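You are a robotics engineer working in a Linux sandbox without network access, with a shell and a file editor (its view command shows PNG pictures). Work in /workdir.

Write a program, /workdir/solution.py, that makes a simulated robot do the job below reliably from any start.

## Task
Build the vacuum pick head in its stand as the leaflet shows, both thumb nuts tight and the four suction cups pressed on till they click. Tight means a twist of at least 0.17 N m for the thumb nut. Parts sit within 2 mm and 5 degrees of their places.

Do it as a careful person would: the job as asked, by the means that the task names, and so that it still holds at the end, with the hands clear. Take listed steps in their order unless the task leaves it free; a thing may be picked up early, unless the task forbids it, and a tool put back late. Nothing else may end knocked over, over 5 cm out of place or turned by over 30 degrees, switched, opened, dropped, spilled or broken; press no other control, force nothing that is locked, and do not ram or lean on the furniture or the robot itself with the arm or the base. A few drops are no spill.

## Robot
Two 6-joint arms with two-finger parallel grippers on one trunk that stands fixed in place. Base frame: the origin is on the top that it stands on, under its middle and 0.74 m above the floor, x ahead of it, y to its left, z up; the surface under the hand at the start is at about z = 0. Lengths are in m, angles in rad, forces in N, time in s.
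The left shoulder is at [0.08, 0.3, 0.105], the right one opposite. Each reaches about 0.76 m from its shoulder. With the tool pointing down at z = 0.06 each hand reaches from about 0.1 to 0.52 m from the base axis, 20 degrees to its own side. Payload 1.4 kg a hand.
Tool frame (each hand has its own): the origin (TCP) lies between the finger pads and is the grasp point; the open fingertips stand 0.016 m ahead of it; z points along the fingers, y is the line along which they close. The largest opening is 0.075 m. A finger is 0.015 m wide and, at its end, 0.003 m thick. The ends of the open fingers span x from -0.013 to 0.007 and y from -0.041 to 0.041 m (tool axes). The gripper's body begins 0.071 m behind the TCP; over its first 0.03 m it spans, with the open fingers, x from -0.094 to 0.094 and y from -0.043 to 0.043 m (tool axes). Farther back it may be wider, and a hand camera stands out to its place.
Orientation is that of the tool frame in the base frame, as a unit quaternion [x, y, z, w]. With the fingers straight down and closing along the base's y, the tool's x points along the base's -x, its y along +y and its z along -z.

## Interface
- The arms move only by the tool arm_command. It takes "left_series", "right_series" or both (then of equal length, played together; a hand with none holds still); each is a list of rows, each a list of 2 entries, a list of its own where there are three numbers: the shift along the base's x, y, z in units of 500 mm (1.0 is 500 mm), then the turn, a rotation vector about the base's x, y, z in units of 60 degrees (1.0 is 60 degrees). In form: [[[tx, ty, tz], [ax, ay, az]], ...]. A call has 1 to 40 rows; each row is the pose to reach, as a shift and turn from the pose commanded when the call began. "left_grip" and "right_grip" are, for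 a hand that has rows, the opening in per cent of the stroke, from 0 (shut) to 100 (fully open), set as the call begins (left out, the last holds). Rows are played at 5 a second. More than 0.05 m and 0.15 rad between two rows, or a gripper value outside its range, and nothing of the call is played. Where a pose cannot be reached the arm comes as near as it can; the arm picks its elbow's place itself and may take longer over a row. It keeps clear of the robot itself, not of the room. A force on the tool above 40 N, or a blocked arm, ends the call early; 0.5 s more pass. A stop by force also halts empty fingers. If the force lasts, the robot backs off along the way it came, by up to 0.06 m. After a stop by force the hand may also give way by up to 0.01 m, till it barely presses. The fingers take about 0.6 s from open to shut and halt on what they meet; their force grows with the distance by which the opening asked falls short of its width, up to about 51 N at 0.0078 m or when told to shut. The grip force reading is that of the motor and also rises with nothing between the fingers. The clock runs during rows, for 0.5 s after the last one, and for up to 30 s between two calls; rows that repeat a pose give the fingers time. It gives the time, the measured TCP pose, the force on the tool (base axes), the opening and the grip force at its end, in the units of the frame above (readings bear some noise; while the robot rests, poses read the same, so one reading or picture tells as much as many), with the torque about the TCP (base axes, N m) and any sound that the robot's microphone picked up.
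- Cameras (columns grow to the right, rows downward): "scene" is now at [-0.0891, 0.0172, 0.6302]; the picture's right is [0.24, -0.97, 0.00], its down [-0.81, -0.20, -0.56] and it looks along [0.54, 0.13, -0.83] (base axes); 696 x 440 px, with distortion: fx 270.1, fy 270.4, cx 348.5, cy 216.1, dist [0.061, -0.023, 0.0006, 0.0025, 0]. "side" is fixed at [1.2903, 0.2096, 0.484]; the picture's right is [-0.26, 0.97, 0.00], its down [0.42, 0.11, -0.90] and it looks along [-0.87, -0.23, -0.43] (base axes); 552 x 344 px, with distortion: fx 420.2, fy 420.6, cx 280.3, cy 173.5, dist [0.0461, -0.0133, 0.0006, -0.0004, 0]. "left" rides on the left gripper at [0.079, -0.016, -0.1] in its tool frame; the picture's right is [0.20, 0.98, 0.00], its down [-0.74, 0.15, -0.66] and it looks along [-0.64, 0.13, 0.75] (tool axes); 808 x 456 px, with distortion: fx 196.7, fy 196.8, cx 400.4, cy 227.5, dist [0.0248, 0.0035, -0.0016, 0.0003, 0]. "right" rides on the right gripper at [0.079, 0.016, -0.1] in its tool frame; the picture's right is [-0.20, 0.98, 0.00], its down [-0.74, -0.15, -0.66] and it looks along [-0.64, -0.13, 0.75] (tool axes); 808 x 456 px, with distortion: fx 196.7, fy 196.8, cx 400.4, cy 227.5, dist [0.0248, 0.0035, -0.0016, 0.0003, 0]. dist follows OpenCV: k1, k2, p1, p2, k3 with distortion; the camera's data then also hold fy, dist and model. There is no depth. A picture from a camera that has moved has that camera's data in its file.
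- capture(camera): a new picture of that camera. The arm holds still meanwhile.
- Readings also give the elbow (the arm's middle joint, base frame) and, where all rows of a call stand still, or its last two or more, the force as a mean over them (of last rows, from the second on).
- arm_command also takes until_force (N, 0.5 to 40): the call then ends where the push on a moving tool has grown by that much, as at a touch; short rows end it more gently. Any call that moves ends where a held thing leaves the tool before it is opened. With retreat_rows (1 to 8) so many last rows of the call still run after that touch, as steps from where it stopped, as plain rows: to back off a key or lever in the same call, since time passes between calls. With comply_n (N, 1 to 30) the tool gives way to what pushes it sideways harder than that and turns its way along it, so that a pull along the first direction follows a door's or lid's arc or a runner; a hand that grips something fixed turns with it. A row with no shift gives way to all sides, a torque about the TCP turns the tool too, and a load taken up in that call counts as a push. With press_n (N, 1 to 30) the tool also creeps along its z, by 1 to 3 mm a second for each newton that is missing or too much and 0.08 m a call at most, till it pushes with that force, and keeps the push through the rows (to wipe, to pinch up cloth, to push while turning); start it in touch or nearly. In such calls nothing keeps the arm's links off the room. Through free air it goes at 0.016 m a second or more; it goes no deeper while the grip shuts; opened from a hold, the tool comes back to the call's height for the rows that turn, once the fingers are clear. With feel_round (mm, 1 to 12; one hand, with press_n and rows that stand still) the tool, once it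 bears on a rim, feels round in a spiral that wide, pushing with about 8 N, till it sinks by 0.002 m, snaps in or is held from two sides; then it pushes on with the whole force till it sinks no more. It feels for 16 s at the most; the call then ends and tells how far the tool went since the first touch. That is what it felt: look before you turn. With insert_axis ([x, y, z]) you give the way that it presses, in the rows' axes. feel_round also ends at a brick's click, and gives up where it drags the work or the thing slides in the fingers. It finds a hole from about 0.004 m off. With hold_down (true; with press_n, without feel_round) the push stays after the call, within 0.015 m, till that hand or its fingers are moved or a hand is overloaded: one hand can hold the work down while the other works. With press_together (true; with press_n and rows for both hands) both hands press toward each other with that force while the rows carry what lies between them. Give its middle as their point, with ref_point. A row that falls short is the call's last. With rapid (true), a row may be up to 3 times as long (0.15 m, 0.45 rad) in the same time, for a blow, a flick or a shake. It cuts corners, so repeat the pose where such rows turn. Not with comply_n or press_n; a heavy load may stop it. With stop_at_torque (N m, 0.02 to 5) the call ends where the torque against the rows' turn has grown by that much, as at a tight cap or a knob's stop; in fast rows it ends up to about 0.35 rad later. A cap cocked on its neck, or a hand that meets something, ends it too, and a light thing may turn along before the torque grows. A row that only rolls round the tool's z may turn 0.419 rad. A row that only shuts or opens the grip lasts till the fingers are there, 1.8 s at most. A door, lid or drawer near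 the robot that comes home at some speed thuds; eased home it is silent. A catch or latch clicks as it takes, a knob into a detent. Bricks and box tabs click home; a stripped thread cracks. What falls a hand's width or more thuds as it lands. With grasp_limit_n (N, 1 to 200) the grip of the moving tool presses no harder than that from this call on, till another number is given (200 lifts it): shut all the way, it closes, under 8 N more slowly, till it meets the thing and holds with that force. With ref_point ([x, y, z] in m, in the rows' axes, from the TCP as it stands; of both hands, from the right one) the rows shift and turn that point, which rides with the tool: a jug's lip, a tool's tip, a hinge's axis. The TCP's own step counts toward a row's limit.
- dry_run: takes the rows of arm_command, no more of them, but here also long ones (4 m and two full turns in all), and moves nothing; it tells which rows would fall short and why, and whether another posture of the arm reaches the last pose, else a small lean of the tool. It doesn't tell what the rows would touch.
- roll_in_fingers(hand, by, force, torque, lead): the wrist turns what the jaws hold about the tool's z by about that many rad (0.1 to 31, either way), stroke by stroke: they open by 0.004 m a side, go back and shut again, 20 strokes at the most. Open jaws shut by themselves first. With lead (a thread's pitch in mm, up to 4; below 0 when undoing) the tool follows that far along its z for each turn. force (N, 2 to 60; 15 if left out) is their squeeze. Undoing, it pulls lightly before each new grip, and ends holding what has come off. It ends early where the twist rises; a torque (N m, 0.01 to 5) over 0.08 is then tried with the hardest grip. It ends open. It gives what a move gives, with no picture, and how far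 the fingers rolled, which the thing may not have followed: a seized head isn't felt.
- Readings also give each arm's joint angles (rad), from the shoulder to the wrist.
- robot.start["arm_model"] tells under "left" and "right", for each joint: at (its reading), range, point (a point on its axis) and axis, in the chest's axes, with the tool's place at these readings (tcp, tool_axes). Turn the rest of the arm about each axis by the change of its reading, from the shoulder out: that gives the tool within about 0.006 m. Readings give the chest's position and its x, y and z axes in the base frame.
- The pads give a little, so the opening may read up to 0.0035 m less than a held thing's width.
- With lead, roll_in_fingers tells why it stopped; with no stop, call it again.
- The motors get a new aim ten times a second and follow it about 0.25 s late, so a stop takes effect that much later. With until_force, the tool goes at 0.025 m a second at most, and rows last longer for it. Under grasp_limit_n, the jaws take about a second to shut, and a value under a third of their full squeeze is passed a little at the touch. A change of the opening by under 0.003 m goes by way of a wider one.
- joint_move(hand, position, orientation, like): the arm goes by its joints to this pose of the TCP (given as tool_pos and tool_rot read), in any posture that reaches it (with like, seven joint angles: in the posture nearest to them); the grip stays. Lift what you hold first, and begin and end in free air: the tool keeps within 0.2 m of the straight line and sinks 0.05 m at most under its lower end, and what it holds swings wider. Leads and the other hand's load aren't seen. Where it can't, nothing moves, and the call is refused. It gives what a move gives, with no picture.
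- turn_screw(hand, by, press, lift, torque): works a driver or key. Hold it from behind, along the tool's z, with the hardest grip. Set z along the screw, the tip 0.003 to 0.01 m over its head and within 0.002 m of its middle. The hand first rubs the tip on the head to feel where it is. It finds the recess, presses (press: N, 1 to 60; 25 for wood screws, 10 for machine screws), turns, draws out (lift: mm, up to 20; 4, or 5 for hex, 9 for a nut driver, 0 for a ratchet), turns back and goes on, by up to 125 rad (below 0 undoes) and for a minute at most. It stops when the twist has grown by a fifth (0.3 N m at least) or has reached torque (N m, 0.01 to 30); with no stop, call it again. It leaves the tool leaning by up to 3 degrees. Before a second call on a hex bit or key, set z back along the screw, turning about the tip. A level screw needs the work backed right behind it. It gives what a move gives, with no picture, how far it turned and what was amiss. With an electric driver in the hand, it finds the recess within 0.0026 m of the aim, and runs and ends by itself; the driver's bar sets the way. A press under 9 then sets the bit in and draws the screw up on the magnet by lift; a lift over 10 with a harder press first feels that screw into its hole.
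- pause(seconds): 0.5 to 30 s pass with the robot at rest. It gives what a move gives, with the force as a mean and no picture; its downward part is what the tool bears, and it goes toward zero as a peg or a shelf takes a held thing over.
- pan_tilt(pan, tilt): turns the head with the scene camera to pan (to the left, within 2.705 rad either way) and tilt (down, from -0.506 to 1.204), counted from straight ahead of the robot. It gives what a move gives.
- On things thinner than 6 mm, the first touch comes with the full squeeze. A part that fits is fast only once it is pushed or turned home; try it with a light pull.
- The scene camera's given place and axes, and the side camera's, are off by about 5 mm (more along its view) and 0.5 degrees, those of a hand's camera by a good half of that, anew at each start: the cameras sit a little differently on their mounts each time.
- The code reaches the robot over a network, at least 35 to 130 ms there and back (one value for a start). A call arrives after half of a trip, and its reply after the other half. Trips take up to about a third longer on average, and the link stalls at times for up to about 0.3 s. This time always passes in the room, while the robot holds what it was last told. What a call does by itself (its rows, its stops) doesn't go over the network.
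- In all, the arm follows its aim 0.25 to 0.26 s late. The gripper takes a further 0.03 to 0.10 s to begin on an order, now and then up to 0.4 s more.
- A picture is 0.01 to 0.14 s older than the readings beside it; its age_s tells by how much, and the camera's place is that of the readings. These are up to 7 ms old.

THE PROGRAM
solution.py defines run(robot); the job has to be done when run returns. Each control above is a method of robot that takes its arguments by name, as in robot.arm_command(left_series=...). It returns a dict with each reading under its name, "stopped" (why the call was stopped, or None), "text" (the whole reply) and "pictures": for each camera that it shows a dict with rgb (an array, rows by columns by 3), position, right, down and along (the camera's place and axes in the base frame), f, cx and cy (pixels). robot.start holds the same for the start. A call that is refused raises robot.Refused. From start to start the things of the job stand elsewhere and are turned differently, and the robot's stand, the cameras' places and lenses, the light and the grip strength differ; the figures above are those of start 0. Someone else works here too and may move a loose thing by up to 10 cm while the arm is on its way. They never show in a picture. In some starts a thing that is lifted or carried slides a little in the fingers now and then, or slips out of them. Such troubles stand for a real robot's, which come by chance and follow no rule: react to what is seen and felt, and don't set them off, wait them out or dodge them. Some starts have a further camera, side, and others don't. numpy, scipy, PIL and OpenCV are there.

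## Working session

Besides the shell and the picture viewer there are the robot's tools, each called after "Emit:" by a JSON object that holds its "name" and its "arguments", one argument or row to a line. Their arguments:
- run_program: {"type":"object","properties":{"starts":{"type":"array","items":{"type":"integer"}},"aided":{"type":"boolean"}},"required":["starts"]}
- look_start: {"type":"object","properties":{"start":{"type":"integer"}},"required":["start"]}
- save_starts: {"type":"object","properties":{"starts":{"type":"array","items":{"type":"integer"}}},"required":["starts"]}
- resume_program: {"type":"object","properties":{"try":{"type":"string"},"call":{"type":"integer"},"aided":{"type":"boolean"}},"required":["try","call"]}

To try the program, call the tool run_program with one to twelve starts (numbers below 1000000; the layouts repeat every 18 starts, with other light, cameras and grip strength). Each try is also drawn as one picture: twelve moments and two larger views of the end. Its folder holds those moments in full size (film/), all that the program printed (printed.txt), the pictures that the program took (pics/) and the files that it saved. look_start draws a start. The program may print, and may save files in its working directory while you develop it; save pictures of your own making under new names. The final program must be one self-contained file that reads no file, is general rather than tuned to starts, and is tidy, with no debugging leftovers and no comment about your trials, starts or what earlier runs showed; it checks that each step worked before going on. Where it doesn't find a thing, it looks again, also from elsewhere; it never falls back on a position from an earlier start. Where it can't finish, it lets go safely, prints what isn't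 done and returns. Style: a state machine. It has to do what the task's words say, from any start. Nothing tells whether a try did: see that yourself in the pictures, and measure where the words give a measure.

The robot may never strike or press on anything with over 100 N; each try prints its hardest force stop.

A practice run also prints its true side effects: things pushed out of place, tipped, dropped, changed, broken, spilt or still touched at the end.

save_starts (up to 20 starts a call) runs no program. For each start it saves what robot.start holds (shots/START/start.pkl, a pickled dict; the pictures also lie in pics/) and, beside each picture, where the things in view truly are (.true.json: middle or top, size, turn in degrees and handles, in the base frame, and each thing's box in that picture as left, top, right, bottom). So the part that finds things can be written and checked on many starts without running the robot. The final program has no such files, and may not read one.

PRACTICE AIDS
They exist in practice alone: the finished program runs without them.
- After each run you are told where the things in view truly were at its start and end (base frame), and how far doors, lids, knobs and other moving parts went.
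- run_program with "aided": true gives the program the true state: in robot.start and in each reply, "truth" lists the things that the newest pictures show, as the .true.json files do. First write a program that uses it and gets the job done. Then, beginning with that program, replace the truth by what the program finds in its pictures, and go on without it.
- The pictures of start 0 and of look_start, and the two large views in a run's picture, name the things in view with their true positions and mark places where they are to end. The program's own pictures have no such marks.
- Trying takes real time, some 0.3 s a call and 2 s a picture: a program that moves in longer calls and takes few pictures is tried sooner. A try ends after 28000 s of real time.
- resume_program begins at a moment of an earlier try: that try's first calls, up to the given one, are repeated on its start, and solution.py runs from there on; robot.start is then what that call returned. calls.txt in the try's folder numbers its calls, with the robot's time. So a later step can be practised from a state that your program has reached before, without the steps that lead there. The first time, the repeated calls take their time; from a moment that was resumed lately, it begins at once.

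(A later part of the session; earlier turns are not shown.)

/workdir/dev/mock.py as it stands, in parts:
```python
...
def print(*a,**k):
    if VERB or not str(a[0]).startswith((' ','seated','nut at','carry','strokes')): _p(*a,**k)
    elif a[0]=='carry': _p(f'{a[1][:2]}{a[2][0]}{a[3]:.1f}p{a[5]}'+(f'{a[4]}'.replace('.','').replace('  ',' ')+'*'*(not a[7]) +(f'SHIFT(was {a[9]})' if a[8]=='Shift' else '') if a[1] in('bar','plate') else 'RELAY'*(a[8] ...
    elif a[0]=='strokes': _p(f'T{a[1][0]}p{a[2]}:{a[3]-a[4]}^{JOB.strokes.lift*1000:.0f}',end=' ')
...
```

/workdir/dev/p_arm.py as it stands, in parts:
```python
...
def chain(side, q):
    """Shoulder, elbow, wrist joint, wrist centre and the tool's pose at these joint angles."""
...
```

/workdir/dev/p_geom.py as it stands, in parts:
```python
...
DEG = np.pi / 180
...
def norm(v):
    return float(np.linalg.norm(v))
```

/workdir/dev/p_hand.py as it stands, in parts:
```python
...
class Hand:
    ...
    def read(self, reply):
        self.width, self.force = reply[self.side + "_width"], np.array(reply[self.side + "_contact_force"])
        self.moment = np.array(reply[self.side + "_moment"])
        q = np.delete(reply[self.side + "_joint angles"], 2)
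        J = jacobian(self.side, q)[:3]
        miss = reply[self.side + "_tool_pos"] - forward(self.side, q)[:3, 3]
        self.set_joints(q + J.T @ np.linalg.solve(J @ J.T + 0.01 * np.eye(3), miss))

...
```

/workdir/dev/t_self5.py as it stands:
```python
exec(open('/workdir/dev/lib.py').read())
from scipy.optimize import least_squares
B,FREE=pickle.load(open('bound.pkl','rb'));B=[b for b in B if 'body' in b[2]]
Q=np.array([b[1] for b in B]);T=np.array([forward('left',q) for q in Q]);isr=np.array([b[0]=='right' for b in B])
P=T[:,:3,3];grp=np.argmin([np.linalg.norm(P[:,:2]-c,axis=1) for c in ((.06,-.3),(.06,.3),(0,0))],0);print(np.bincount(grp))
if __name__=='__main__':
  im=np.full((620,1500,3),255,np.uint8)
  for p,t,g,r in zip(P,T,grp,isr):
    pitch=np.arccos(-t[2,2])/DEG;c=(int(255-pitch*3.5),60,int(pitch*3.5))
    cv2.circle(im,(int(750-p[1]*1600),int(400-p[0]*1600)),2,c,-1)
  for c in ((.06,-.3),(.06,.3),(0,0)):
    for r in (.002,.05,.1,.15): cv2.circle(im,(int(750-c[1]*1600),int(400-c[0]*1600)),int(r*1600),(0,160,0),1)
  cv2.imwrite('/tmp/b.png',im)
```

```bash
cd /workdir/dev; cat p_shape.py p_view.py p_fit.py; cat st.sh ed.py build.py
```

```text
# ---------------------------------------------------------------- shapes

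class Shape:
    """A rigid thing made of boxes and turned bodies; its sizes are given in millimetres."""

    def __init__(self, spacing=3.0):
        self.spacing = spacing * MM
        self.boxes, self.cylinders, self.cones, self.hulls = [], [], [], []
        self.samples = []           # point, tangent, the normals of the two faces that meet there, and whether it is rounded
        self.table = None

    def line(self, a, b, normal=UP, other=UP):
        a, b = np.array(a, float) * MM, np.array(b, float) * MM
        n = max(1, int(norm(b - a) / self.spacing - 0.27))
        for t in (np.arange(n) + 1) / (n + 1):
            self.samples.append(np.r_[a + t * (b - a), (b - a) / norm(b - a), normal, other, 0])
        return self

    def box(self, lo, hi, edges="top side foot"):
        lo, hi = np.array(lo, float), np.array(hi, float)
        self.boxes.append((lo * MM, hi * MM))
        axes = np.eye(3)
        for k in range(3):
            i, j = (k + 1) % 3, (k + 2) % 3
            for si in (-1, 1):
                for sj in (-1, 1):
                    a = lo.copy()
                    a[i], a[j] = (hi if si > 0 else lo)[i], (hi if sj > 0 else lo)[j]
                    b = a.copy()
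                    b[k] = hi[k]
                    if ("side" if k == 2 else "top" if a[2] == hi[2] else "foot") in edges:
                        self.line(a, b, si * axes[i], sj * axes[j])
        return self

    def hull(self, points):
        """A convex body that only serves to hide other things."""
        self.hulls.append(np.unique(ConvexHull(np.array(points) * MM).equations.round(6), axis=0))
        return self

    def ring(self, x, y, z, r, faces=((0, 1), (0, 1)), rounded=False):
        """A level circle; faces holds the (outward, upward) normals of the surfaces that meet in it.

        A rounded one shows only where it is the thing's silhouette."""
        n = max(12, int(2 * np.pi * r * MM / self.spacing * 1.5 + 0.27))
        for a in 2 * np.pi * (np.arange(n) + 0.5) / n:
            out = np.array([np.cos(a), np.sin(a), 0])
            self.samples.append(np.r_[(np.array([x, y, z]) + r * out) * MM, np.cross(UP, out),
                                      faces[0][0] * out + faces[0][1] * UP, faces[1][0] * out + faces[1][1] * UP, rounded])
        return self

    def turned(self, x, y, z0, z1, r0, r1=None, rims="top foot"):
        r1 = r0 if r1 is None else r1
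        self.cylinders.append(np.array([x, y, z0, z1, min(r0, r1)]) * MM)
        n = max(1, int((z1 - z0) * MM / self.spacing * 1.5 - 0.27))
        for t in (np.arange(n) + 1) / (n + 1):
            self.cones.append([x * MM, y * MM, (z0 + t * (z1 - z0)) * MM, (r0 + t * (r1 - r0)) * MM,
                               (r1 - r0) / (z1 - z0)])
        wall = (z1 - z0, r0 - r1)
        if "top" in rims:
            self.ring(x, y, z1, r1, (wall, (0, 1)))
        if "foot" in rims:
            self.ring(x, y, z0, r0, (wall, (0, -1)))
        return self

    def outline(self, eye):
        """Edge points, their tangents and whether they face an eye at this place (own frame)."""
        if self.table is None:
            self.table = np.array(self.samples).reshape(-1, 13), np.array(self.cones).reshape(-1, 5)
        samples, cones = self.table
        sight = eye - samples[:, :3]
        points, tangents = [samples[:, :3]], [samples[:, 3:6]]
        first, second = (sight * samples[:, 6:9]).sum(1) > 0, (sight * samples[:, 9:12]).sum(1) > 0
        facing = [np.where(samples[:, 12] > 0, first ^ second, first | second)]
        x, y, z, r, slope = cones.T
        cosine = (r + (eye[2] - z) * slope) / np.maximum(np.hypot(eye[0] - x, eye[1] - y), 1e-6)
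        for side in (-1, 1):
            a = np.arctan2(eye[1] - y, eye[0] - x) + side * np.arccos(np.clip(cosine, -1, 1))
            points.append(np.c_[x + r * np.cos(a), y + r * np.sin(a), z])
            tangents.append(np.c_[slope * np.cos(a), slope * np.sin(a), np.ones(len(a))])
            facing.append(np.abs(cosine) < 0.95)
        return np.vstack(points), np.vstack(tangents), np.concatenate(facing)

    def hides(self, eye, points, grow):
        """Which points this shape, grown by so much, hides from the eye (own frame)."""
        d = points - eye
        d = np.where(np.abs(d) < 1e-9, 1e-9, d)
        hidden = np.zeros(len(points), bool)
        for lo, hi in self.boxes:
            a, b = (lo - grow - eye) / d, (hi + grow - eye) / d
            hidden |= np.maximum(np.minimum(a, b).max(1), 0) < np.minimum(np.maximum(a, b).min(1), 1)
        for planes in self.hulls:
            rate = d @ planes[:, :3].T
            at = (grow - planes[:, :3] @ eye - planes[:, 3]) / np.where(np.abs(rate) < 1e-9, 1e-9, rate)
            hidden |= np.where(rate < 0, at, 0).max(1) < np.where(rate < 0, 1, np.minimum(at, 1)).min(1)
        flat = (d[:, :2] ** 2).sum(1)
        for x, y, z0, z1, r in self.cylinders:
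            o = eye[:2] - (x, y)
            middle = -(d[:, :2] @ o) / flat
            half = np.sqrt(np.maximum(middle ** 2 - (o @ o - (r + grow) ** 2) / flat, 0))
            a, b = (z0 - grow - eye[2]) / d[:, 2], (z1 + grow - eye[2]) / d[:, 2]
            enter = np.maximum(np.maximum(middle - half, np.minimum(a, b)), 0)
            hidden |= enter < np.minimum(np.minimum(middle + half, np.maximum(a, b)), 1)
        return hidden

    def gaps(self, balls):
        """How far each ball (own frame) stays from this shape."""
        gaps = np.full(len(balls), np.inf)
        for lo, hi in self.boxes:
            out = np.maximum(lo - balls[:, :3], balls[:, :3] - hi)
            gaps = np.minimum(gaps, np.linalg.norm(np.maximum(out, 0), axis=1) + np.minimum(out.max(1), 0))
        for x, y, z0, z1, r in self.cylinders:
            radial, axial = np.hypot(balls[:, 0] - x, balls[:, 1] - y) - r, np.maximum(z0 - balls[:, 2], balls[:, 2] - z1)
            gaps = np.minimum(gaps, np.hypot(np.maximum(radial, 0), np.maximum(axial, 0)) + np.minimum(np.maximum(radial, axial), 0))
        return gaps - balls[:, 3]

# ---------------------------------------------------------------- pictures

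DIRECTIONS = np.array([d / norm(d) for d in np.mgrid[-1:2, -1:2, -1:2].reshape(3, -1).T if d.any()])


class View:
    """One picture with its camera."""

    def __init__(self, picture):
        self.rgb = np.ascontiguousarray(np.asarray(picture["rgb"])[:, :, :3]).astype(np.float32)
        self.height, self.width = self.rgb.shape[:2]
        self.focal = np.array([picture["f"], picture.get("fy", picture["f"])], float)
        self.centre = np.array([picture["cx"], picture["cy"]], float)
        self.dist = np.array(picture.get("dist", np.zeros(5)), float)
        axes = np.column_stack([picture["right"], picture["down"], picture["along"]])
        u, _, vt = np.linalg.svd(axes)
        self.told = pose(u @ vt, picture["position"])
        self.clear = np.full((self.height, self.width), np.inf, np.float32)     # how deep the view is free at each pixel
        soft = cv2.GaussianBlur(self.rgb, (0, 0), 0.6)
        grey = soft.mean(2, keepdims=True)
        self.colours = np.ascontiguousarray((grey + 1.5 * (soft - grey)) / np.sqrt(3), np.float32)
        self.maps = {}

    def project(self, points):
        """Pixels of points in the camera's frame."""
        depth = np.maximum(points[..., 2], 1e-3)
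        x, y = np.clip(points[..., 0] / depth, -3, 3), np.clip(points[..., 1] / depth, -3, 3)
        k1, k2, p1, p2, k3 = self.dist
        r2 = x * x + y * y
        rim = np.minimum(r2, 1.2 * ((self.width / 2) ** 2 + (self.height / 2) ** 2) / self.focal[0] ** 2)
        radial = 1 + rim * (k1 + rim * (k2 + rim * k3))
        u = x * radial + 2 * p1 * x * y + p2 * (r2 + 2 * x * x)
        v = y * radial + p1 * (r2 + 2 * y * y) + 2 * p2 * x * y
        return np.stack([u, v], -1) * self.focal + self.centre

    def rays(self, pixels):
        """Lines of sight in the camera's frame, one metre deep."""
        K = np.array([[self.focal[0], 0, self.centre[0]], [0, self.focal[1], self.centre[1]], [0, 0, 1]])
        flat = cv2.undistortPoints(np.array(pixels, float).reshape(-1, 1, 2), K, self.dist).reshape(-1, 2)
        return np.c_[flat, np.ones(len(flat))]

    def shows(self, points, border=4):
        uv = self.project(points)
        inside = (points[:, 2] > 0.02) & (uv > border).all(1) & (uv < (self.width - border, self.height - border)).all(1)
        at = np.where(inside[:, None], uv, 0).round().astype(int)
        return inside & (points[:, 2] < self.clear[at[:, 1], at[:, 0]])

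    def hide(self, points, depth=0.0):
        """Makes the view blind, from this depth on, over the hull of these points (camera frame)."""
        cv2.fillConvexPoly(self.clear, cv2.convexHull(self.project(points).round().astype(np.int32)), float(depth))

    def hide_balls(self, balls):
        """Makes the view blind behind these balls (camera frame)."""
        for ball in sorted(balls[balls[:, 2] > balls[:, 3] + 0.02], key=lambda ball: ball[3] - ball[2]):
            self.hide(ball[:3] + ball[3] * DIRECTIONS, ball[2] - ball[3])

    def sample(self, image, pixels):
        pixels = np.asarray(pixels, np.float32)
        return cv2.remap(image, pixels[..., 0], pixels[..., 1], cv2.INTER_LINEAR, borderMode=cv2.BORDER_REPLICATE)

    def edges_across(self, pixels, normals, reach):
        """Offsets and strengths of the four clearest edges along each normal."""
        steps = np.arange(-np.ceil(reach) - 1.5, np.ceil(reach) + 1.6, 0.5)
        line = pixels[:, None] + steps[None, :, None] * normals[:, None]
        along = normals[:, None, ::-1] * (1, -1)
        profile = sum(self.sample(self.colours, line + t * along) for t in (-1, 0, 1)) / 3
        slope = np.linalg.norm(profile[:, 2:] - profile[:, :-2], axis=2)
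        slope[:, 1:-1] = (slope[:, :-2] + 2 * slope[:, 1:-1] + slope[:, 2:]) / 4
        left, middle, right = slope[:, :-2], slope[:, 1:-1], slope[:, 2:]
        strength = np.where((middle > left) & (middle >= right), middle, 0)
        offset = steps[2:-2] + 0.25 * (left - right) / np.minimum(left - 2 * middle + right, -1e-6)
        best = np.argsort(-strength, axis=1)[:, :4]
        return np.take_along_axis(offset, best, 1), np.take_along_axis(strength, best, 1)

    def edge_maps(self, blur):
        """For each of eight directions, how clear an edge with that normal lies near each pixel; at half size."""
        if not self.maps:
            gx, gy = (cv2.Sobel(self.colours, cv2.CV_32F, *order, scale=1 / 8) for order in ((1, 0), (0, 1)))
            xx, xy, yy = (np.einsum("ijk,ijk->ij", a, b) for a, b in ((gx, gx), (gx, gy), (gy, gy)))
            size, length = np.sqrt(xx + yy), np.hypot(xx - yy, 2 * xy) + 1e-6
            clear = size * size / (size * size + 30) * size / (cv2.dilate(size, np.ones((5, 5))) + 1e-3)
            cosine, sine, self.maps[0] = (xx - yy) / length, 2 * xy / length, []
            for angle in np.arange(8, dtype=np.float32) * np.float32(np.pi / 4):
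                match = np.maximum(cosine * np.cos(angle) + sine * np.sin(angle), 0)
                self.maps[0].append(cv2.resize(clear * match * match * match, None, fx=0.5, fy=0.5, interpolation=cv2.INTER_AREA))
        if blur not in self.maps:
            self.maps[blur] = np.stack([cv2.GaussianBlur(layer, (0, 0), blur / 2 - 0.1) for layer in self.maps[0]])
        return self.maps[blur]
# ---------------------------------------------------------------- fitting shapes to pictures

class Outline:
    """The visible edge points of some shapes in a view, and how they move with the unknowns.

    poses_of(x) gives the pose of every shape in the camera's frame. Only the shapes
    listed in `used` give points; all of them can hide points."""

    def __init__(self, view, shapes, poses_of, x, used, groups):
        self.view, self.poses_of = view, poses_of
        poses = poses_of(x)
        back = [inverse(T) for T in poses]
        own, ahead, owner = [np.zeros((0, 3))], [np.zeros((0, 3))], [np.zeros(0, int)]
        for k in used:
            points, tangents, facing = shapes[k].outline(back[k][:3, 3])
            keep = facing & view.shows(apply(poses[k], points))
            own.append(points[keep])
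            ahead.append(points[keep] + tangents[keep] * shapes[k].spacing)
            owner.append(np.full(keep.sum(), k))
        self.own, self.owner = np.vstack(own), np.concatenate(owner)
        seen = self.in_camera(poses)
        step = view.project(self.in_camera(poses, np.vstack(ahead))) - view.project(seen)
        length = np.linalg.norm(step, axis=1)
        keep = length > 0.15
        group = np.asarray(groups)[self.owner]
        for k, shape in enumerate(shapes):
            grow = np.where(group == groups[k], -0.5 * MM, 1.2 * MM)
            for amount in np.unique(grow):
                some = keep & (grow == amount)
                keep[some] = ~shape.hides(back[k][:3, 3], apply(back[k], seen[some]), amount)
        self.own, self.owner = self.own[keep], self.owner[keep]
        self.normals = step[keep][:, ::-1] * (1, -1) / length[keep, None]
        self.share = np.minimum(length[keep] / 3, 1)

    def in_camera(self, poses, points=None):
        T = np.asarray(poses)[self.owner]
        return np.einsum("nij,nj->ni", T[:, :3, :3], self.own if points is None else points) + T[:, :3, 3]

    def pixels(self, x):
        return self.view.project(self.in_camera(self.poses_of(x)))

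    def slopes(self, x, basis):
        """Pixel shift of each point per unit of each column of the basis."""
        at = self.pixels(x)
        return np.stack([(self.pixels(x + 1e-4 * b) - at) * 1e4 for b in basis.T], -1)


def search_outline(outline, x, basis, rng):
    """Coarse search for the mix of the basis' columns that lays the outline on the picture's edges."""
    view = outline.view
    some = rng.choice(len(outline.own), 260, p=outline.share / outline.share.sum())
    at, slopes = outline.pixels(x)[some], outline.slopes(x, basis)[some]
    layer = (np.arctan2(outline.normals[some, 1], outline.normals[some, 0]) * 8 / np.pi).round().astype(np.int32) % 8
    _, spread, modes = np.linalg.svd(slopes.reshape(-1, slopes.shape[2]) / np.sqrt(len(some)), full_matrices=False)
    modes, spread = modes[spread > 0.3], spread[spread > 0.3]
    if not len(modes):
        return np.zeros(basis.shape[1])
    at, slopes = (at / 2 + 0.25).astype(np.float32), (slopes @ modes.T / 2).astype(np.float32)
    best = np.zeros((1, len(modes)))
    stages = [(5.0, np.inf, 5000), (3.0, 4.0, 2500), (3.0, 2.0, 2000), (1.5, 1.5, 2000), (1.5, 0.7, 1500)]
    if spread[0] < 5:
        stages = [(3.0, np.inf, 1500)] + stages[3:]
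    for blur, pixels, count in stages:
        jitter = rng.standard_normal((count, len(modes))) * np.minimum(1.2, pixels / spread)
        tries = np.vstack([best, best[rng.integers(len(best), size=count)] + jitter])
        maps = view.edge_maps(blur)
        u, v = (np.clip(at[:, k] + tries.astype(np.float32) @ slopes[:, k].T, 0, maps.shape[2 - k] - 1).astype(np.int32) for k in (0, 1))
        score = maps.take((layer * maps.shape[1] + v) * maps.shape[2] + u).mean(1)
        score = score / max(score.max(), 1e-6) - 0.006 * (tries ** 2).sum(1)
        best = tries[np.argsort(-score)[:40 if blur > 2 else 15]]
    return best[0] @ modes


class Fit:
    """Fits unknowns x, with a prior mean and covariance, so that shapes lie on a view's edges.

    `active` lists the unknowns that the poses depend on; the others follow by their correlation."""

    def __init__(self, view, shapes, poses_of, mean, cov, used=None, groups=None, active=None, seed=0):
        used = range(len(shapes)) if used is None else used
        groups = [0] * len(shapes) if groups is None else groups
        active = np.arange(len(mean)) if active is None else active
        size, axes = np.linalg.eigh(cov[np.ix_(active, active)])
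        full = cov[:, active] @ axes[:, size > 1e-10] / np.sqrt(size[size > 1e-10])
        self.x, self.cov, self.surprise = np.array(mean, float), cov, 0.0
        self.owner, self.share, self.found = np.zeros(0, int), np.zeros(0), np.zeros(0, bool)
        outline = Outline(view, shapes, poses_of, self.x, used, groups)
        if len(outline.own) < 6:
            return
        slopes = outline.slopes(self.x, full)
        _, spread, modes = np.linalg.svd(slopes.reshape(-1, full.shape[1]), full_matrices=False)
        basis = full @ modes[spread > 0.05].T
        if not basis.shape[1]:
            basis = full @ modes[:1].T
        mix = search_outline(outline, self.x, basis, np.random.default_rng(seed))
        information = np.eye(len(mix))
        for reach in (4.0, 2.5, 1.5):
            self.x = mean + basis @ mix
            outline = Outline(view, shapes, poses_of, self.x, used, groups)
            if len(outline.own) < 6:
                return
            self.pixels = outline.pixels(self.x)
            offsets, strengths = view.edges_across(self.pixels, outline.normals, reach + 0.5)
            clear = strengths ** 2 / (strengths ** 2 + 30) * np.sqrt(strengths / (strengths.max(1, keepdims=True) + 1e-6))
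            slopes = np.einsum("nk,nkj->nj", outline.normals, outline.slopes(self.x, basis))
            start, rows = mix.copy(), np.arange(len(offsets))
            for width in reach * np.array([1, 0.85, 0.7, 0.6, 0.6]):
                gaps = offsets - (slopes @ (mix - start))[:, None]
                weights = clear * np.maximum(1 - (gaps / (1.5 * width)) ** 2, 0) ** 2
                pick = weights.argmax(1)
                self.gaps, self.weights = gaps[rows, pick], weights[rows, pick] * outline.share / 0.7 ** 2
                information = np.eye(len(mix)) + (slopes.T * self.weights) @ slopes
                mix = mix + np.linalg.solve(information, slopes.T @ (self.weights * self.gaps) - mix)
        self.x = mean + basis @ mix
        self.cov = cov - basis @ (np.eye(len(mix)) - np.linalg.inv(information)) @ basis.T
        self.surprise = norm(mix)
        self.outline, self.owner, self.share = outline, outline.owner, outline.share
        self.found = (np.abs(self.gaps) < 1.0) & (strengths[rows, pick] > 3.5)

    def support(self, shapes=None):
        """The share of these shapes' visible outline that lies on edges, and how many points that is."""
        some = np.ones(len(self.owner), bool) if shapes is None else np.isin(self.owner, shapes)
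        found = self.share[some & self.found].sum()
        return found / max(self.share[some].sum(), 1e-6), found


#!/bin/bash
# st.sh RUN FROMCALL NLINES [width]
grep -v "miss\[" /workdir/runs/$1*/trace.txt | sed 's/dq\[[^]]*\] //; s/ x\[[^]]*\]//; s/ cpu.*//; s/; the commanded pose.*//; s/approached as far as the arm can//; s/{.grasp_limit_n.: \([0-9]*\)}/g\1/; s/ real[0-9]*//' | awk -v n=$2 -v m=$3 '$0 ~ "#"n" " && !s {s=NR} s && NR<s+m' | cut -c1-${4:-150}
def sub(f,a,b,n=1):
    s=open(f).read();assert s.count(a)>=1,(f,a);assert n==0 or s.count(a)==n,(f,a,s.count(a));open(f,'w').write(s.replace(a,b))
def between(f,a,b,new):
    s=open(f).read();assert s.count(a)==1,(f,a,s.count(a));i=s.index(a);j=s.index(b,i+1) if b else len(s);open(f,'w').write(s[:i]+new+s[j:])
import sys,re,glob
a=dict(x.split('=') for x in sys.argv[1:] if '=' in x)
src=open('/workdir/dev/p_head.py').read() if glob.glob('/workdir/dev/p_head.py') else ''
for p in open('/workdir/dev/parts.txt').read().split(): src+=open(f'/workdir/dev/{p}.py').read().strip('\n')+'\n\n\n'
src=src.rstrip('\n')+'\n'
if 'final' not in sys.argv:
    res=None
    if 'ck' in a:
        run,n=a['ck'].split(':');res=(glob.glob(f'/workdir/runs/{run}*/ck{int(n):04d}.pkl')[0],int(n));print(res)
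    src+=f"\n_RESUME={res!r}\n_STOP={a.get('stop')!r}\n_OVERLAY={a.get('ov','1')=='1'}\n_HOOK=None\n"
    tail=open('/workdir/dev/dev_tail.py').read()
    if 'quiet' not in a or a['quiet']=='1':
        tail+='''
_out=open('trace.txt','w');_print=print
def print(*a,**k):
    _print(*a,file=_out,flush=True)
    if not str(a[0]).startswith(' ') and not str(a[0]).startswith(('=== ','carry','seated','strokes','nut at')) or str(a[0]).startswith('=== END'): _print(*a)
'''
    src+=tail
    if 'hook' in a: src+='\n'+open('/workdir/dev/'+a['hook']).read()+'\n_HOOK=hook\n'
open('/workdir/solution.py','w').write(src);compile(src,'solution.py','exec');print(len(src.split('\n')),'lines')
```

```bash
cd /workdir/dev; cat h_dry2.py; cat lib.py; cat > t_self6.py <<'EOF'
exec(open('/workdir/dev/t_self5.py').read().split("if __name__")[0])
for g in range(3):
    m=grp==g; c=np.array([(.06,-.3),(.06,.3),(0,0)][g])
    P_=P[m]-np.r_[c,0]; pit=np.arccos(-T[m][:,2,2])/DEG
    print(g,m.sum(),'z',np.percentile(P_[:,2],[0,10,50,90,100]).round(3),'pitch',np.percentile(pit,[0,10,50,90,100]).round())
im=np.full((900,1500,3),255,np.uint8)
for g in range(3):
    m=grp==g; c=np.array([(.06,-.3),(.06,.3),(0,0)][g])
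    for t in T[m]:
        p=t[:3,3]-np.r_[c,0]
        for row,pt in enumerate([(0,0,0),(0,0,-.05)]):
            pp=p+t[:3,:3]@pt
            z=np.clip(p[2]/.15,0,1);col=(int(255*(1-z)),60,int(255*z))
            cv2.circle(im,(int(250+500*g-pp[1]*1200),int(225+450*row-pp[0]*1200)),2,col,-1)
    for row in range(2):
      for r in (.002,.05,.1,.15): cv2.circle(im,(250+500*g,225+450*row),int(r*1200),(0,160,0),1)
cv2.imwrite('/tmp/b.png',im)
EOF
python3 t_self6.py
```

```text
def hook(job, state):
    import os
    w = job.world; rng = np.random.default_rng(int.from_bytes(os.urandom(4), 'little')); dry = []
    side = 'left' if rng.random() < .6 else 'right'; h = w.hands[side]; o = w.other(h); s = SIDE[side]
    for hand in w.hands.values(): hand.take_command()
    for hand in w.hands.values(): fold(hand, np.r_[hand.q[0], PARKED['right'][1:]])
    fold(o, PARKED[o.side]); fold(h, np.array([0.8, -0.2, 1.3, 1.0, 1.57, 0])); h.grip(0.036)
    O = np.vstack(arm_balls(o.side, o.q, o.width))
    def gaps(q):
        up, fo, gr = arm_balls(side, q, h.width); m = np.vstack([fo, gr])
        return min(gap_between(gr, up) - .05, gap_between(m, MAST_BALLS) - .03, gap_between(m, O) - .06)
    t0 = _time.time()
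    while _time.time() - t0 < 400:
        kind = rng.choice(3, p=(.45, .35, .2)); centre = [base_of(o.side), base_of(side), np.zeros(3)][kind]
        a = rng.uniform(-np.pi, np.pi); r = rng.uniform(*[(0.04, 0.13), (0.08, 0.17), (0.05, 0.12)][kind])
        p = centre + np.r_[r * np.cos(a), r * np.sin(a), rng.uniform(0.012, 0.05)]
        if kind < 2 and abs(p[1]) > 0.36: continue
        out = p - base_of(side); yaw = np.arctan2(out[1], out[0])
        T = pose(tool_axes(yaw + rng.uniform(-2, 2), rng.uniform(-35, 70) * DEG), p); q = joints_for(side, T, 0.05)
        if q is None or gaps(q) > 0.0: continue
        for _ in range(12):
            d = rng.normal(0, 0.6, 3) + np.r_[np.cos(a), np.sin(a), 0.5]; d[2] = abs(d[2]) * (rng.random() < .6); d *= rng.uniform(0.05, 0.12) / norm(d)
            qs = joints_for(side, shifted(T, d), 0.05)
            if qs is not None and gaps(qs) > 0.005: break
        else: continue
        path = list(np.linspace(h.aim, qs, 9)[1:])
        if min(gaps(x) for x in path) < 0.0: continue
        line = [joints_for(side, shifted(T, d * t), 0.02) for t in np.linspace(1, 0, 33)[1:]]
        if any(x is None for x in line): continue
        try: txt = w.robot.r.dry_run(**{side + '_series': h.rows(path + line)})['text']
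        except Exception as e: txt = 'EXC ' + str(e)
        dry.append((side, np.array(path + line), txt, o.q, h.width))
    print(len(dry)); _pickle.dump(dry, open('dry2.pkl', 'wb'))
    return None
import sys,os,glob,pickle,json,time
sys.path.insert(0,'/workdir/dev')
from util import load_pic,montage,crop
PARTS=[l.strip() for l in open('/workdir/dev/parts.txt') if l.strip()]
for _p in PARTS:
    exec(compile(open(f'/workdir/dev/{_p}.py').read(),f'/workdir/dev/{_p}.py','exec'))
np.set_printoptions(precision=4,suppress=True,linewidth=200)
def truth(s):
    T={}
    for f in glob.glob(f'/workdir/shots/{s}/pics/*.true.json'):
        for t in json.load(open(f))['things']: T[(t['name'],tuple(t['centre']))]=t
    return list(T.values())
def start(s): return pickle.load(open(f'/workdir/shots/{s}/start.pkl','rb'))
def load_ck(run,n):
    import ckpt;ckpt.G.update(globals());ckpt.G['_robot']=None
    return ckpt.load(glob.glob(f'/workdir/runs/{run}*/ck{n:04d}.pkl')[0])
[ 538 1013 1024]
0 538 z [0.012 0.018 0.039 0.063 0.076] pitch [ 0. 14. 41. 63. 70.]
1 1013 z [0.012 0.019 0.037 0.056 0.082] pitch [ 0.  4. 19. 41. 64.]
2 1024 z [0.012 0.02  0.038 0.059 0.097] pitch [ 0.  4. 23. 55. 70.]
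```

View /tmp/b.png

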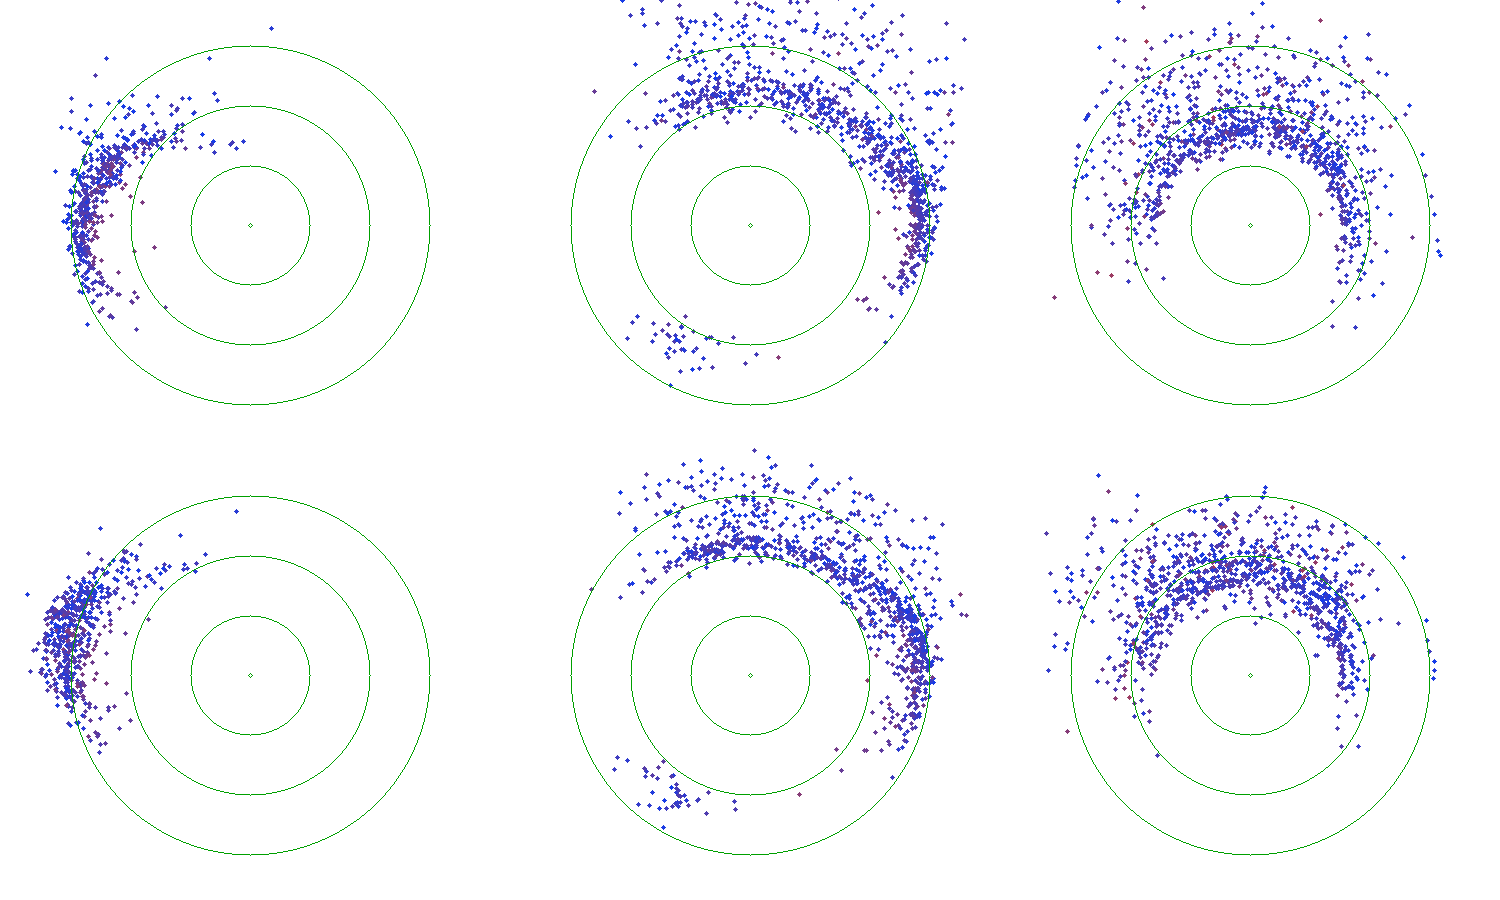

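```bash
cd /workdir/dev; cat > t_self7.py <<'EOF'
exec(open('/workdir/dev/t_self5.py').read().split("if __name__")[0])
rng=np.random.default_rng(int(sys.argv[1]) if len(sys.argv)>1 else 0)
C=np.array([(.06,-.3,0),(.06,.3,0),(0,0,0)])
sg=np.where(isr,-1,1)   # mirrored for the right arm
def model(v,K):
    g=v[:4*K].reshape(K,4); b=v[4*K:]
    return g,b
def seg(p,a,b):
    d=b-a;t=np.clip(((p-a)@d)/(d@d+1e-12),0,1);return np.linalg.norm(p-a-t[...,None]*d,axis=-1)
def gaps(v,K,TT=T,gr=grp,full=False):
    g,b=model(v,K)
    g=np.vstack([g,g*(1,-1,1,1)])
    W=np.einsum('nij,kj->nki',TT[:,:3,:3],g[:,:3])+TT[:,None,:3,3]-C[gr][:,None]
    f1=seg(W,np.array([b[0],-b[1],b[2]]),np.array([b[0],b[1],b[2]]))-b[3]
    f2=seg(W,np.array([b[4],0,0]),np.array([b[4],0,b[5]]))-b[6]
    m1=seg(W,np.array([b[7],0,b[8]]),np.array([b[7],0,b[8]+1e-4]))-b[9]
    m2=seg(W,np.array([b[10],0,0]),np.array([b[10]+b[11],0,.5]))-b[12]
    D=np.where((gr==2)[:,None,None],np.stack([m1,m2],-1),np.stack([f1,f2],-1))-g[None,:,3,None]
    if full: return D
    return D.reshape(len(D),-1).min(1)
K=int(sys.argv[2]) if len(sys.argv)>2 else 5
g0=np.array([(0,.02,0,.02),(-.02,.02,-.04,.03),(-.05,.02,-.08,.04),(-.046,0,-.14,.04),(.07,0,-.1,.03),(-.08,.02,-.06,.02),(0,.03,-.08,.02)])[:K]
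v=np.r_[g0.ravel(),0,.05,.01,.06,0,.08,.06,0,.01,.06,0,-.15,.04]
v0=v.copy()
for sc in (.01,.004,.002):
    r=least_squares(lambda v:np.r_[gaps(v,K),0.02*(v-v0)],v,loss='cauchy',f_scale=sc,max_nfev=80);v=r.x
e=gaps(v,K);print(np.percentile(e*1000,[1,5,25,50,75,95,99]).round(1))
for g in range(3): print(g,np.percentile(e[grp==g]*1000,[1,5,25,50,75,95,99]).round(1))
print((model(v,K)[0]*1000).round(1),(model(v,K)[1]*1000).round(1))
D=gaps(v,K,full=True)
for g in range(3):
    a=D[grp==g].reshape((grp==g).sum(),-1).argmin(1);print(g,np.bincount(a,minlength=4*K).reshape(2,K,2).sum(0).tolist())
pickle.dump((v,e),open('/tmp/fit7.pkl','wb'))
EOF
OMP_NUM_THREADS=1 python3 t_self7.py 0 5;OMP_NUM_THREADS=1 python3 t_self7.py 0 7
```

```text
[ 538 1013 1024]
[-32.1 -14.5  -2.6  -0.    2.1  13.1  59.1]
0 [-23.5 -11.2  -2.2  -0.2   1.4   3.9   6.5]
1 [-36.9 -23.5  -4.   -0.3   2.1   8.6  16.8]
2 [-13.4  -7.   -1.9   0.3   2.8  38.4  74.9]
[[  -2.    14.3    4.5   14.4]
 [ -17.7    0.5  -59.2   49.9]
 [ -74.2   27.7  -68.8   24.3]
 [ -56.5   10.8 -106.2   38.5]
 [ 102.3  -27.1 -101.    -3.8]] [   1.    71.2   40.    42.6    0.   150.6   63.6   -0.1   30.4   52.4   34.9 -201.7   27.1]
0 [[291, 6], [181, 3], [9, 46], [0, 1], [1, 0]]
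1 [[141, 2], [248, 210], [30, 6], [0, 14], [62, 300]]
2 [[238, 34], [294, 78], [64, 202], [1, 3], [25, 85]]
[ 538 1013 1024]
[-31.9 -12.5  -2.2   0.    1.8  13.9  59. ]
0 [-24.  -11.4  -2.2  -0.3   1.    3.9   5.1]
1 [-36.4 -23.3  -3.2  -0.1   1.6   8.9  18.4]
2 [-12.   -5.9  -1.6   0.3   2.5  37.   75.9]
[[  -1.1   16.6    9.6   18. ]
 [  -9.1    9.2  -24.4   35. ]
 [ -48.2   20.7  -56.1   34.6]
 [-115.9   11.6 -112.8   -9.8]
 [ 102.6  -27.1  -99.3    2.8]
 [ -80.7   30.2  -69.6   26.3]
 [  -1.3   34.4  -57.9   22.2]] [   0.6   70.9   40.3   35.3    0.2  146.9   56.7    0.2   27.9   45.3   31.8 -195.8   21.7]
0 [[203, 8], [184, 0], [27, 0], [0, 0], [2, 0], [4, 46], [61, 3]]
1 [[76, 4], [204, 0], [49, 22], [0, 0], [61, 319], [12, 2], [60, 204]]
2 [[177, 28], [191, 1], [57, 37], [1, 3], [28, 89], [34, 190], [102, 86]]
```

```bash
cd /workdir/dev; cat > t_self8.py <<'EOF'
exec(open('/workdir/dev/t_self5.py').read().split("if __name__")[0])
rng=np.random.default_rng(int(sys.argv[1]) if len(sys.argv)>1 else 0)
C=np.array([(.06,-.3,0),(.06,.3,0),(0,0,0)])
CH=[chain('left',q) for q in Q]; EL=np.array([c[1] for c in CH]);WR=np.array([c[2] for c in CH]);CE=np.array([c[3] for c in CH])
def segseg(p1,q1,p2,q2):
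    d1=q1-p1;d2=q2-p2;r=p1-p2;a=(d1*d1).sum(-1)+1e-12;e=(d2*d2).sum(-1)+1e-12;f=(d2*r).sum(-1);c=(d1*r).sum(-1);b=(d1*d2).sum(-1)
    s=np.clip((b*f-c*e)/(a*e-b*b+1e-14),0,1);t=np.clip((b*s+f)/e,0,1);s=np.clip((b*t-c)/a,0,1)
    return np.linalg.norm(r+d1*s[...,None]-d2*t[...,None],axis=-1)
G0=np.array([(-2,18,4,-20,22,-55,18),(-45,0,-90,-45,0,-150,40),(-45,-30,-75,-45,30,-75,30),(0,0,-110,85,-15,-105,18),(-75,20,-65,-10,20,-65,22)])*1e-3
K=len(G0)
def gaps(v,full=False):
    g=v[:7*K].reshape(K,7);b=v[7*K:]
    g=np.vstack([g,g[[0,4]]*(1,-1,1,1,-1,1,1)])
    A=np.einsum('nij,kj->nki',T[:,:3,:3],g[:,:3])+T[:,None,:3,3];Bb=np.einsum('nij,kj->nki',T[:,:3,:3],g[:,3:6])+T[:,None,:3,3]
    A=np.concatenate([A,EL[:,None],WR[:,None]],1)-C[grp][:,None];Bb=np.concatenate([Bb,WR[:,None],CE[:,None]],1)-C[grp][:,None];R=np.r_[g[:,6],b[14],b[15]]
    m=(grp==2)[:,None,None]
    c1a=np.where(m,[b[7],0,b[8]],[b[0],-b[1],b[2]]);c1b=np.where(m,[b[7],0,b[8]+b[13]],[b[0],b[1],b[2]]);r1=np.where(m[:,0],b[9],b[3])
    c2a=np.where(m,[b[10],0,0],[b[4],0,b[16]]);c2b=np.where(m,[b[10]+b[11],0,.5],[b[4],0,b[5]]);r2=np.where(m[:,0],b[12],b[6])
    D=np.stack([segseg(A,Bb,c1a,c1b)-r1-R,segseg(A,Bb,c2a,c2b)-r2-R],-1)
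    return D if full else D.reshape(len(D),-1).min(1)
v0=np.r_[G0.ravel(),0,.07,.04,.042,0,.1,.045,0,.02,.05,0,-.15,.04,.01,.05,.045,.05]
best=None
for trial in range(int(sys.argv[2])):
    v=(v0 if best is None else best[1])+rng.normal(0,.008,len(v0))*(trial>0)*(rng.random(len(v0))<.5)
    for sc in (.01,.003,.0015):
        r=least_squares(lambda v:np.r_[gaps(v),0.01*(v-v0)],v,loss='cauchy',f_scale=sc,max_nfev=25);v=r.x
    print(trial,r.cost,flush=True)
    if best is None or r.cost<best[0]: best=(r.cost,v)
v=best[1]
e=gaps(v);print(np.percentile(e*1000,[1,5,25,50,75,95,99]).round(1))
for g in range(3): print(g,np.percentile(e[grp==g]*1000,[1,5,25,50,75,95,99]).round(1))
print((v[:7*K].reshape(K,7)*1000).round(1),(v[7*K:]*1000).round(1))
D=gaps(v,full=True)
for g in range(3):
    a=D[grp==g].reshape((grp==g).sum(),-1).argmin(1);print(g,np.bincount(a,minlength=2*(K+4)).reshape(K+4,2).tolist())
pickle.dump((v,e),open(f'/tmp/fit8_{sys.argv[1]}.pkl','wb'))
EOF
(OMP_NUM_THREADS=1 timeout 500 python3 t_self8.py 0 6 > /tmp/o0 &  OMP_NUM_THREADS=1 timeout 500 python3 t_self8.py 1 6 >/tmp/o1; wait); cat /tmp/o0 /tmp/o1
```

```text
[ 538 1013 1024]
0 0.004173318033923068
1 0.004173285269732635
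2 0.003630194656773941
3 0.003630246698851729
4 0.0038916264455821025
[ 538 1013 1024]
0 0.004173318033923068
1 0.0038174992558091736
2 0.0038178444544759837
3 0.0038177321377583155
4 0.00408282094718173
```

```bash
cd /workdir/dev; python3 - <<'EOF'
s=open('t_self8.py').read()
i=s.index('def gaps(');
s=s[:i]+'''
N=len(T);AR=np.arange(N)
def caps(v):
    g=v[:7*K].reshape(K,7);b=v[7*K:]
    g=np.vstack([g,g[[0,4]]*(1,-1,1,1,-1,1,1)])
    body=np.array([[(b[0],-b[1],b[2],b[0],b[1],b[2],b[3]),(b[4],0,b[16],b[4],0,b[5],b[6])],[(b[7],0,b[8],b[7],0,b[8]+b[13],b[9]),(b[10],0,0,b[10]+b[11],0,.5,b[12])]])
    return g,b,body
Ti=np.linalg.inv(T);Ti[:,:3,3]+=np.einsum('nij,nj->ni',Ti[:,:3,:3],C[grp])
loc=lambda p:np.einsum('nij,nj->ni',Ti[:,:3,:3],p)+Ti[:,:3,3]
ELl,WRl,CEl=(loc(p-C[grp]) for p in (EL,WR,CE));gm=(grp==2).astype(int)
def pair(v,k,j):
    g,b,body=caps(v);c=body[gm,j];n=len(g)
    gg=g[np.minimum(k,n-1)].copy()
    gg[k==n]=np.c_[ELl,WRl,np.full(N,b[14])][k==n];gg[k==n+1]=np.c_[WRl,CEl,np.full(N,b[15])][k==n+1]
    return segseg(gg[:,:3],gg[:,3:6],loc(c[:,:3]),loc(c[:,3:6]))-gg[:,6]-c[:,6]
def full(v): return np.stack([pair(v,np.full(N,k),np.full(N,j)) for k in range(K+4) for j in range(2)],1)
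v0=np.r_[G0.ravel(),0,.07,.04,.042,0,.1,.045,0,.02,.05,0,-.15,.04,.01,.05,.045,.05]
cost=lambda e,sc:np.log1p((e/sc)**2).sum()
def solve(v):
    for sc in (.01,.004,.002,.0015):
        lam=1.0
        for it in range(10):
            D=full(v);a=D.argmin(1);e=D[AR,a];k,j=a//2,a%2
            J=np.stack([(pair(v+1e-6*d,k,j)-e)/1e-6 for d in np.eye(len(v))],1);w=1/(1+(e/sc)**2)
            for _ in range(4):
                st=-np.linalg.solve((J.T*w)@J+(lam+.01)*np.eye(len(v)),J.T@(w*e)+.01*(v-v0))
                if cost(full(v+st).min(1),sc)<cost(e,sc): v=v+st;lam/=3;break
                lam*=8
    return cost(full(v).min(1),.0015),v
best=None;t0=time.time()
while time.time()-t0<float(sys.argv[2]):
    v=(v0 if best is None else best[1])+rng.normal(0,.015,len(v0))*(best is not None)*(rng.random(len(v0))<.3)
    r=solve(v)
    if best is None or r[0]<best[0]: best=r;print(round(r[0]),end=' ',flush=True)
v=best[1];D=full(v)
e=D.min(1);print(np.percentile(e*1000,[1,5,25,50,75,95,99]).round(1))
for g in range(3): print(g,np.percentile(e[grp==g]*1000,[1,5,25,50,75,95,99]).round(1))
print((v[:7*K].reshape(K,7)*1000).round(1),(v[7*K:]*1000).round(1))
for g in range(3):
    a=D[grp==g].argmin(1);print(g,np.bincount(a,minlength=2*(K+4)).reshape(K+4,2).tolist())
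pickle.dump((v,e),open(f'/tmp/fit8_{sys.argv[1]}.pkl','wb'))
'''
open('t_self8.py','w').write(s)
EOF
(OMP_NUM_THREADS=1 nohup python3 t_self8.py 0 600 > /tmp/o0 2>&1 &) ; cd /workdir/runs; ls 025_start180 | head -20; grep -n "doesn't\|Not done\|^carry cup\|^seated cup" 025_start180/trace.txt | cut -c1-160
```

```text
calls.txt
ck0000.pkl
ck0008.pkl
ck0010.pkl
ck0012.pkl
ck0019.pkl
ck0023.pkl
ck0029.pkl
ck0039.pkl
ck0044.pkl
ck0051.pkl
ck0055.pkl
ck0059.pkl
ck0071.pkl
ck0076.pkl
ck0083.pkl
ck0087.pkl
ck0091.pkl
ck0105.pkl
ck0110.pkl
1292:carry cup left 2.92 [0. 0. 8.] 45 0.9 True Carry 2.9
1482:insert: the cup doesn't go into its seat
1668:insert: the cup doesn't go into its seat
1842:insert: the cup doesn't go into its seat
1891:carry cup left 3.3 [0. 0. 8.] 45 0.9 True Carry 3.5
2083:insert: the cup doesn't go into its seat
2257:insert: the cup doesn't go into its seat
2317:carry cup left 3.96 [0. 0. 8.] 53 1.1 True Carry 4.2
2342:carry cup right 3.96 [0. 0. 8.] 56 1.2 True Carry 4.2
2348:carry cup right 3.6 [0. 0. 8.] 53 1.1 True Carry 3.8
2372:carry cup right 3.71 [0. 0. 8.] 53 1.1 True Carry 3.9
2379:Not done: 4 cup to fit
```

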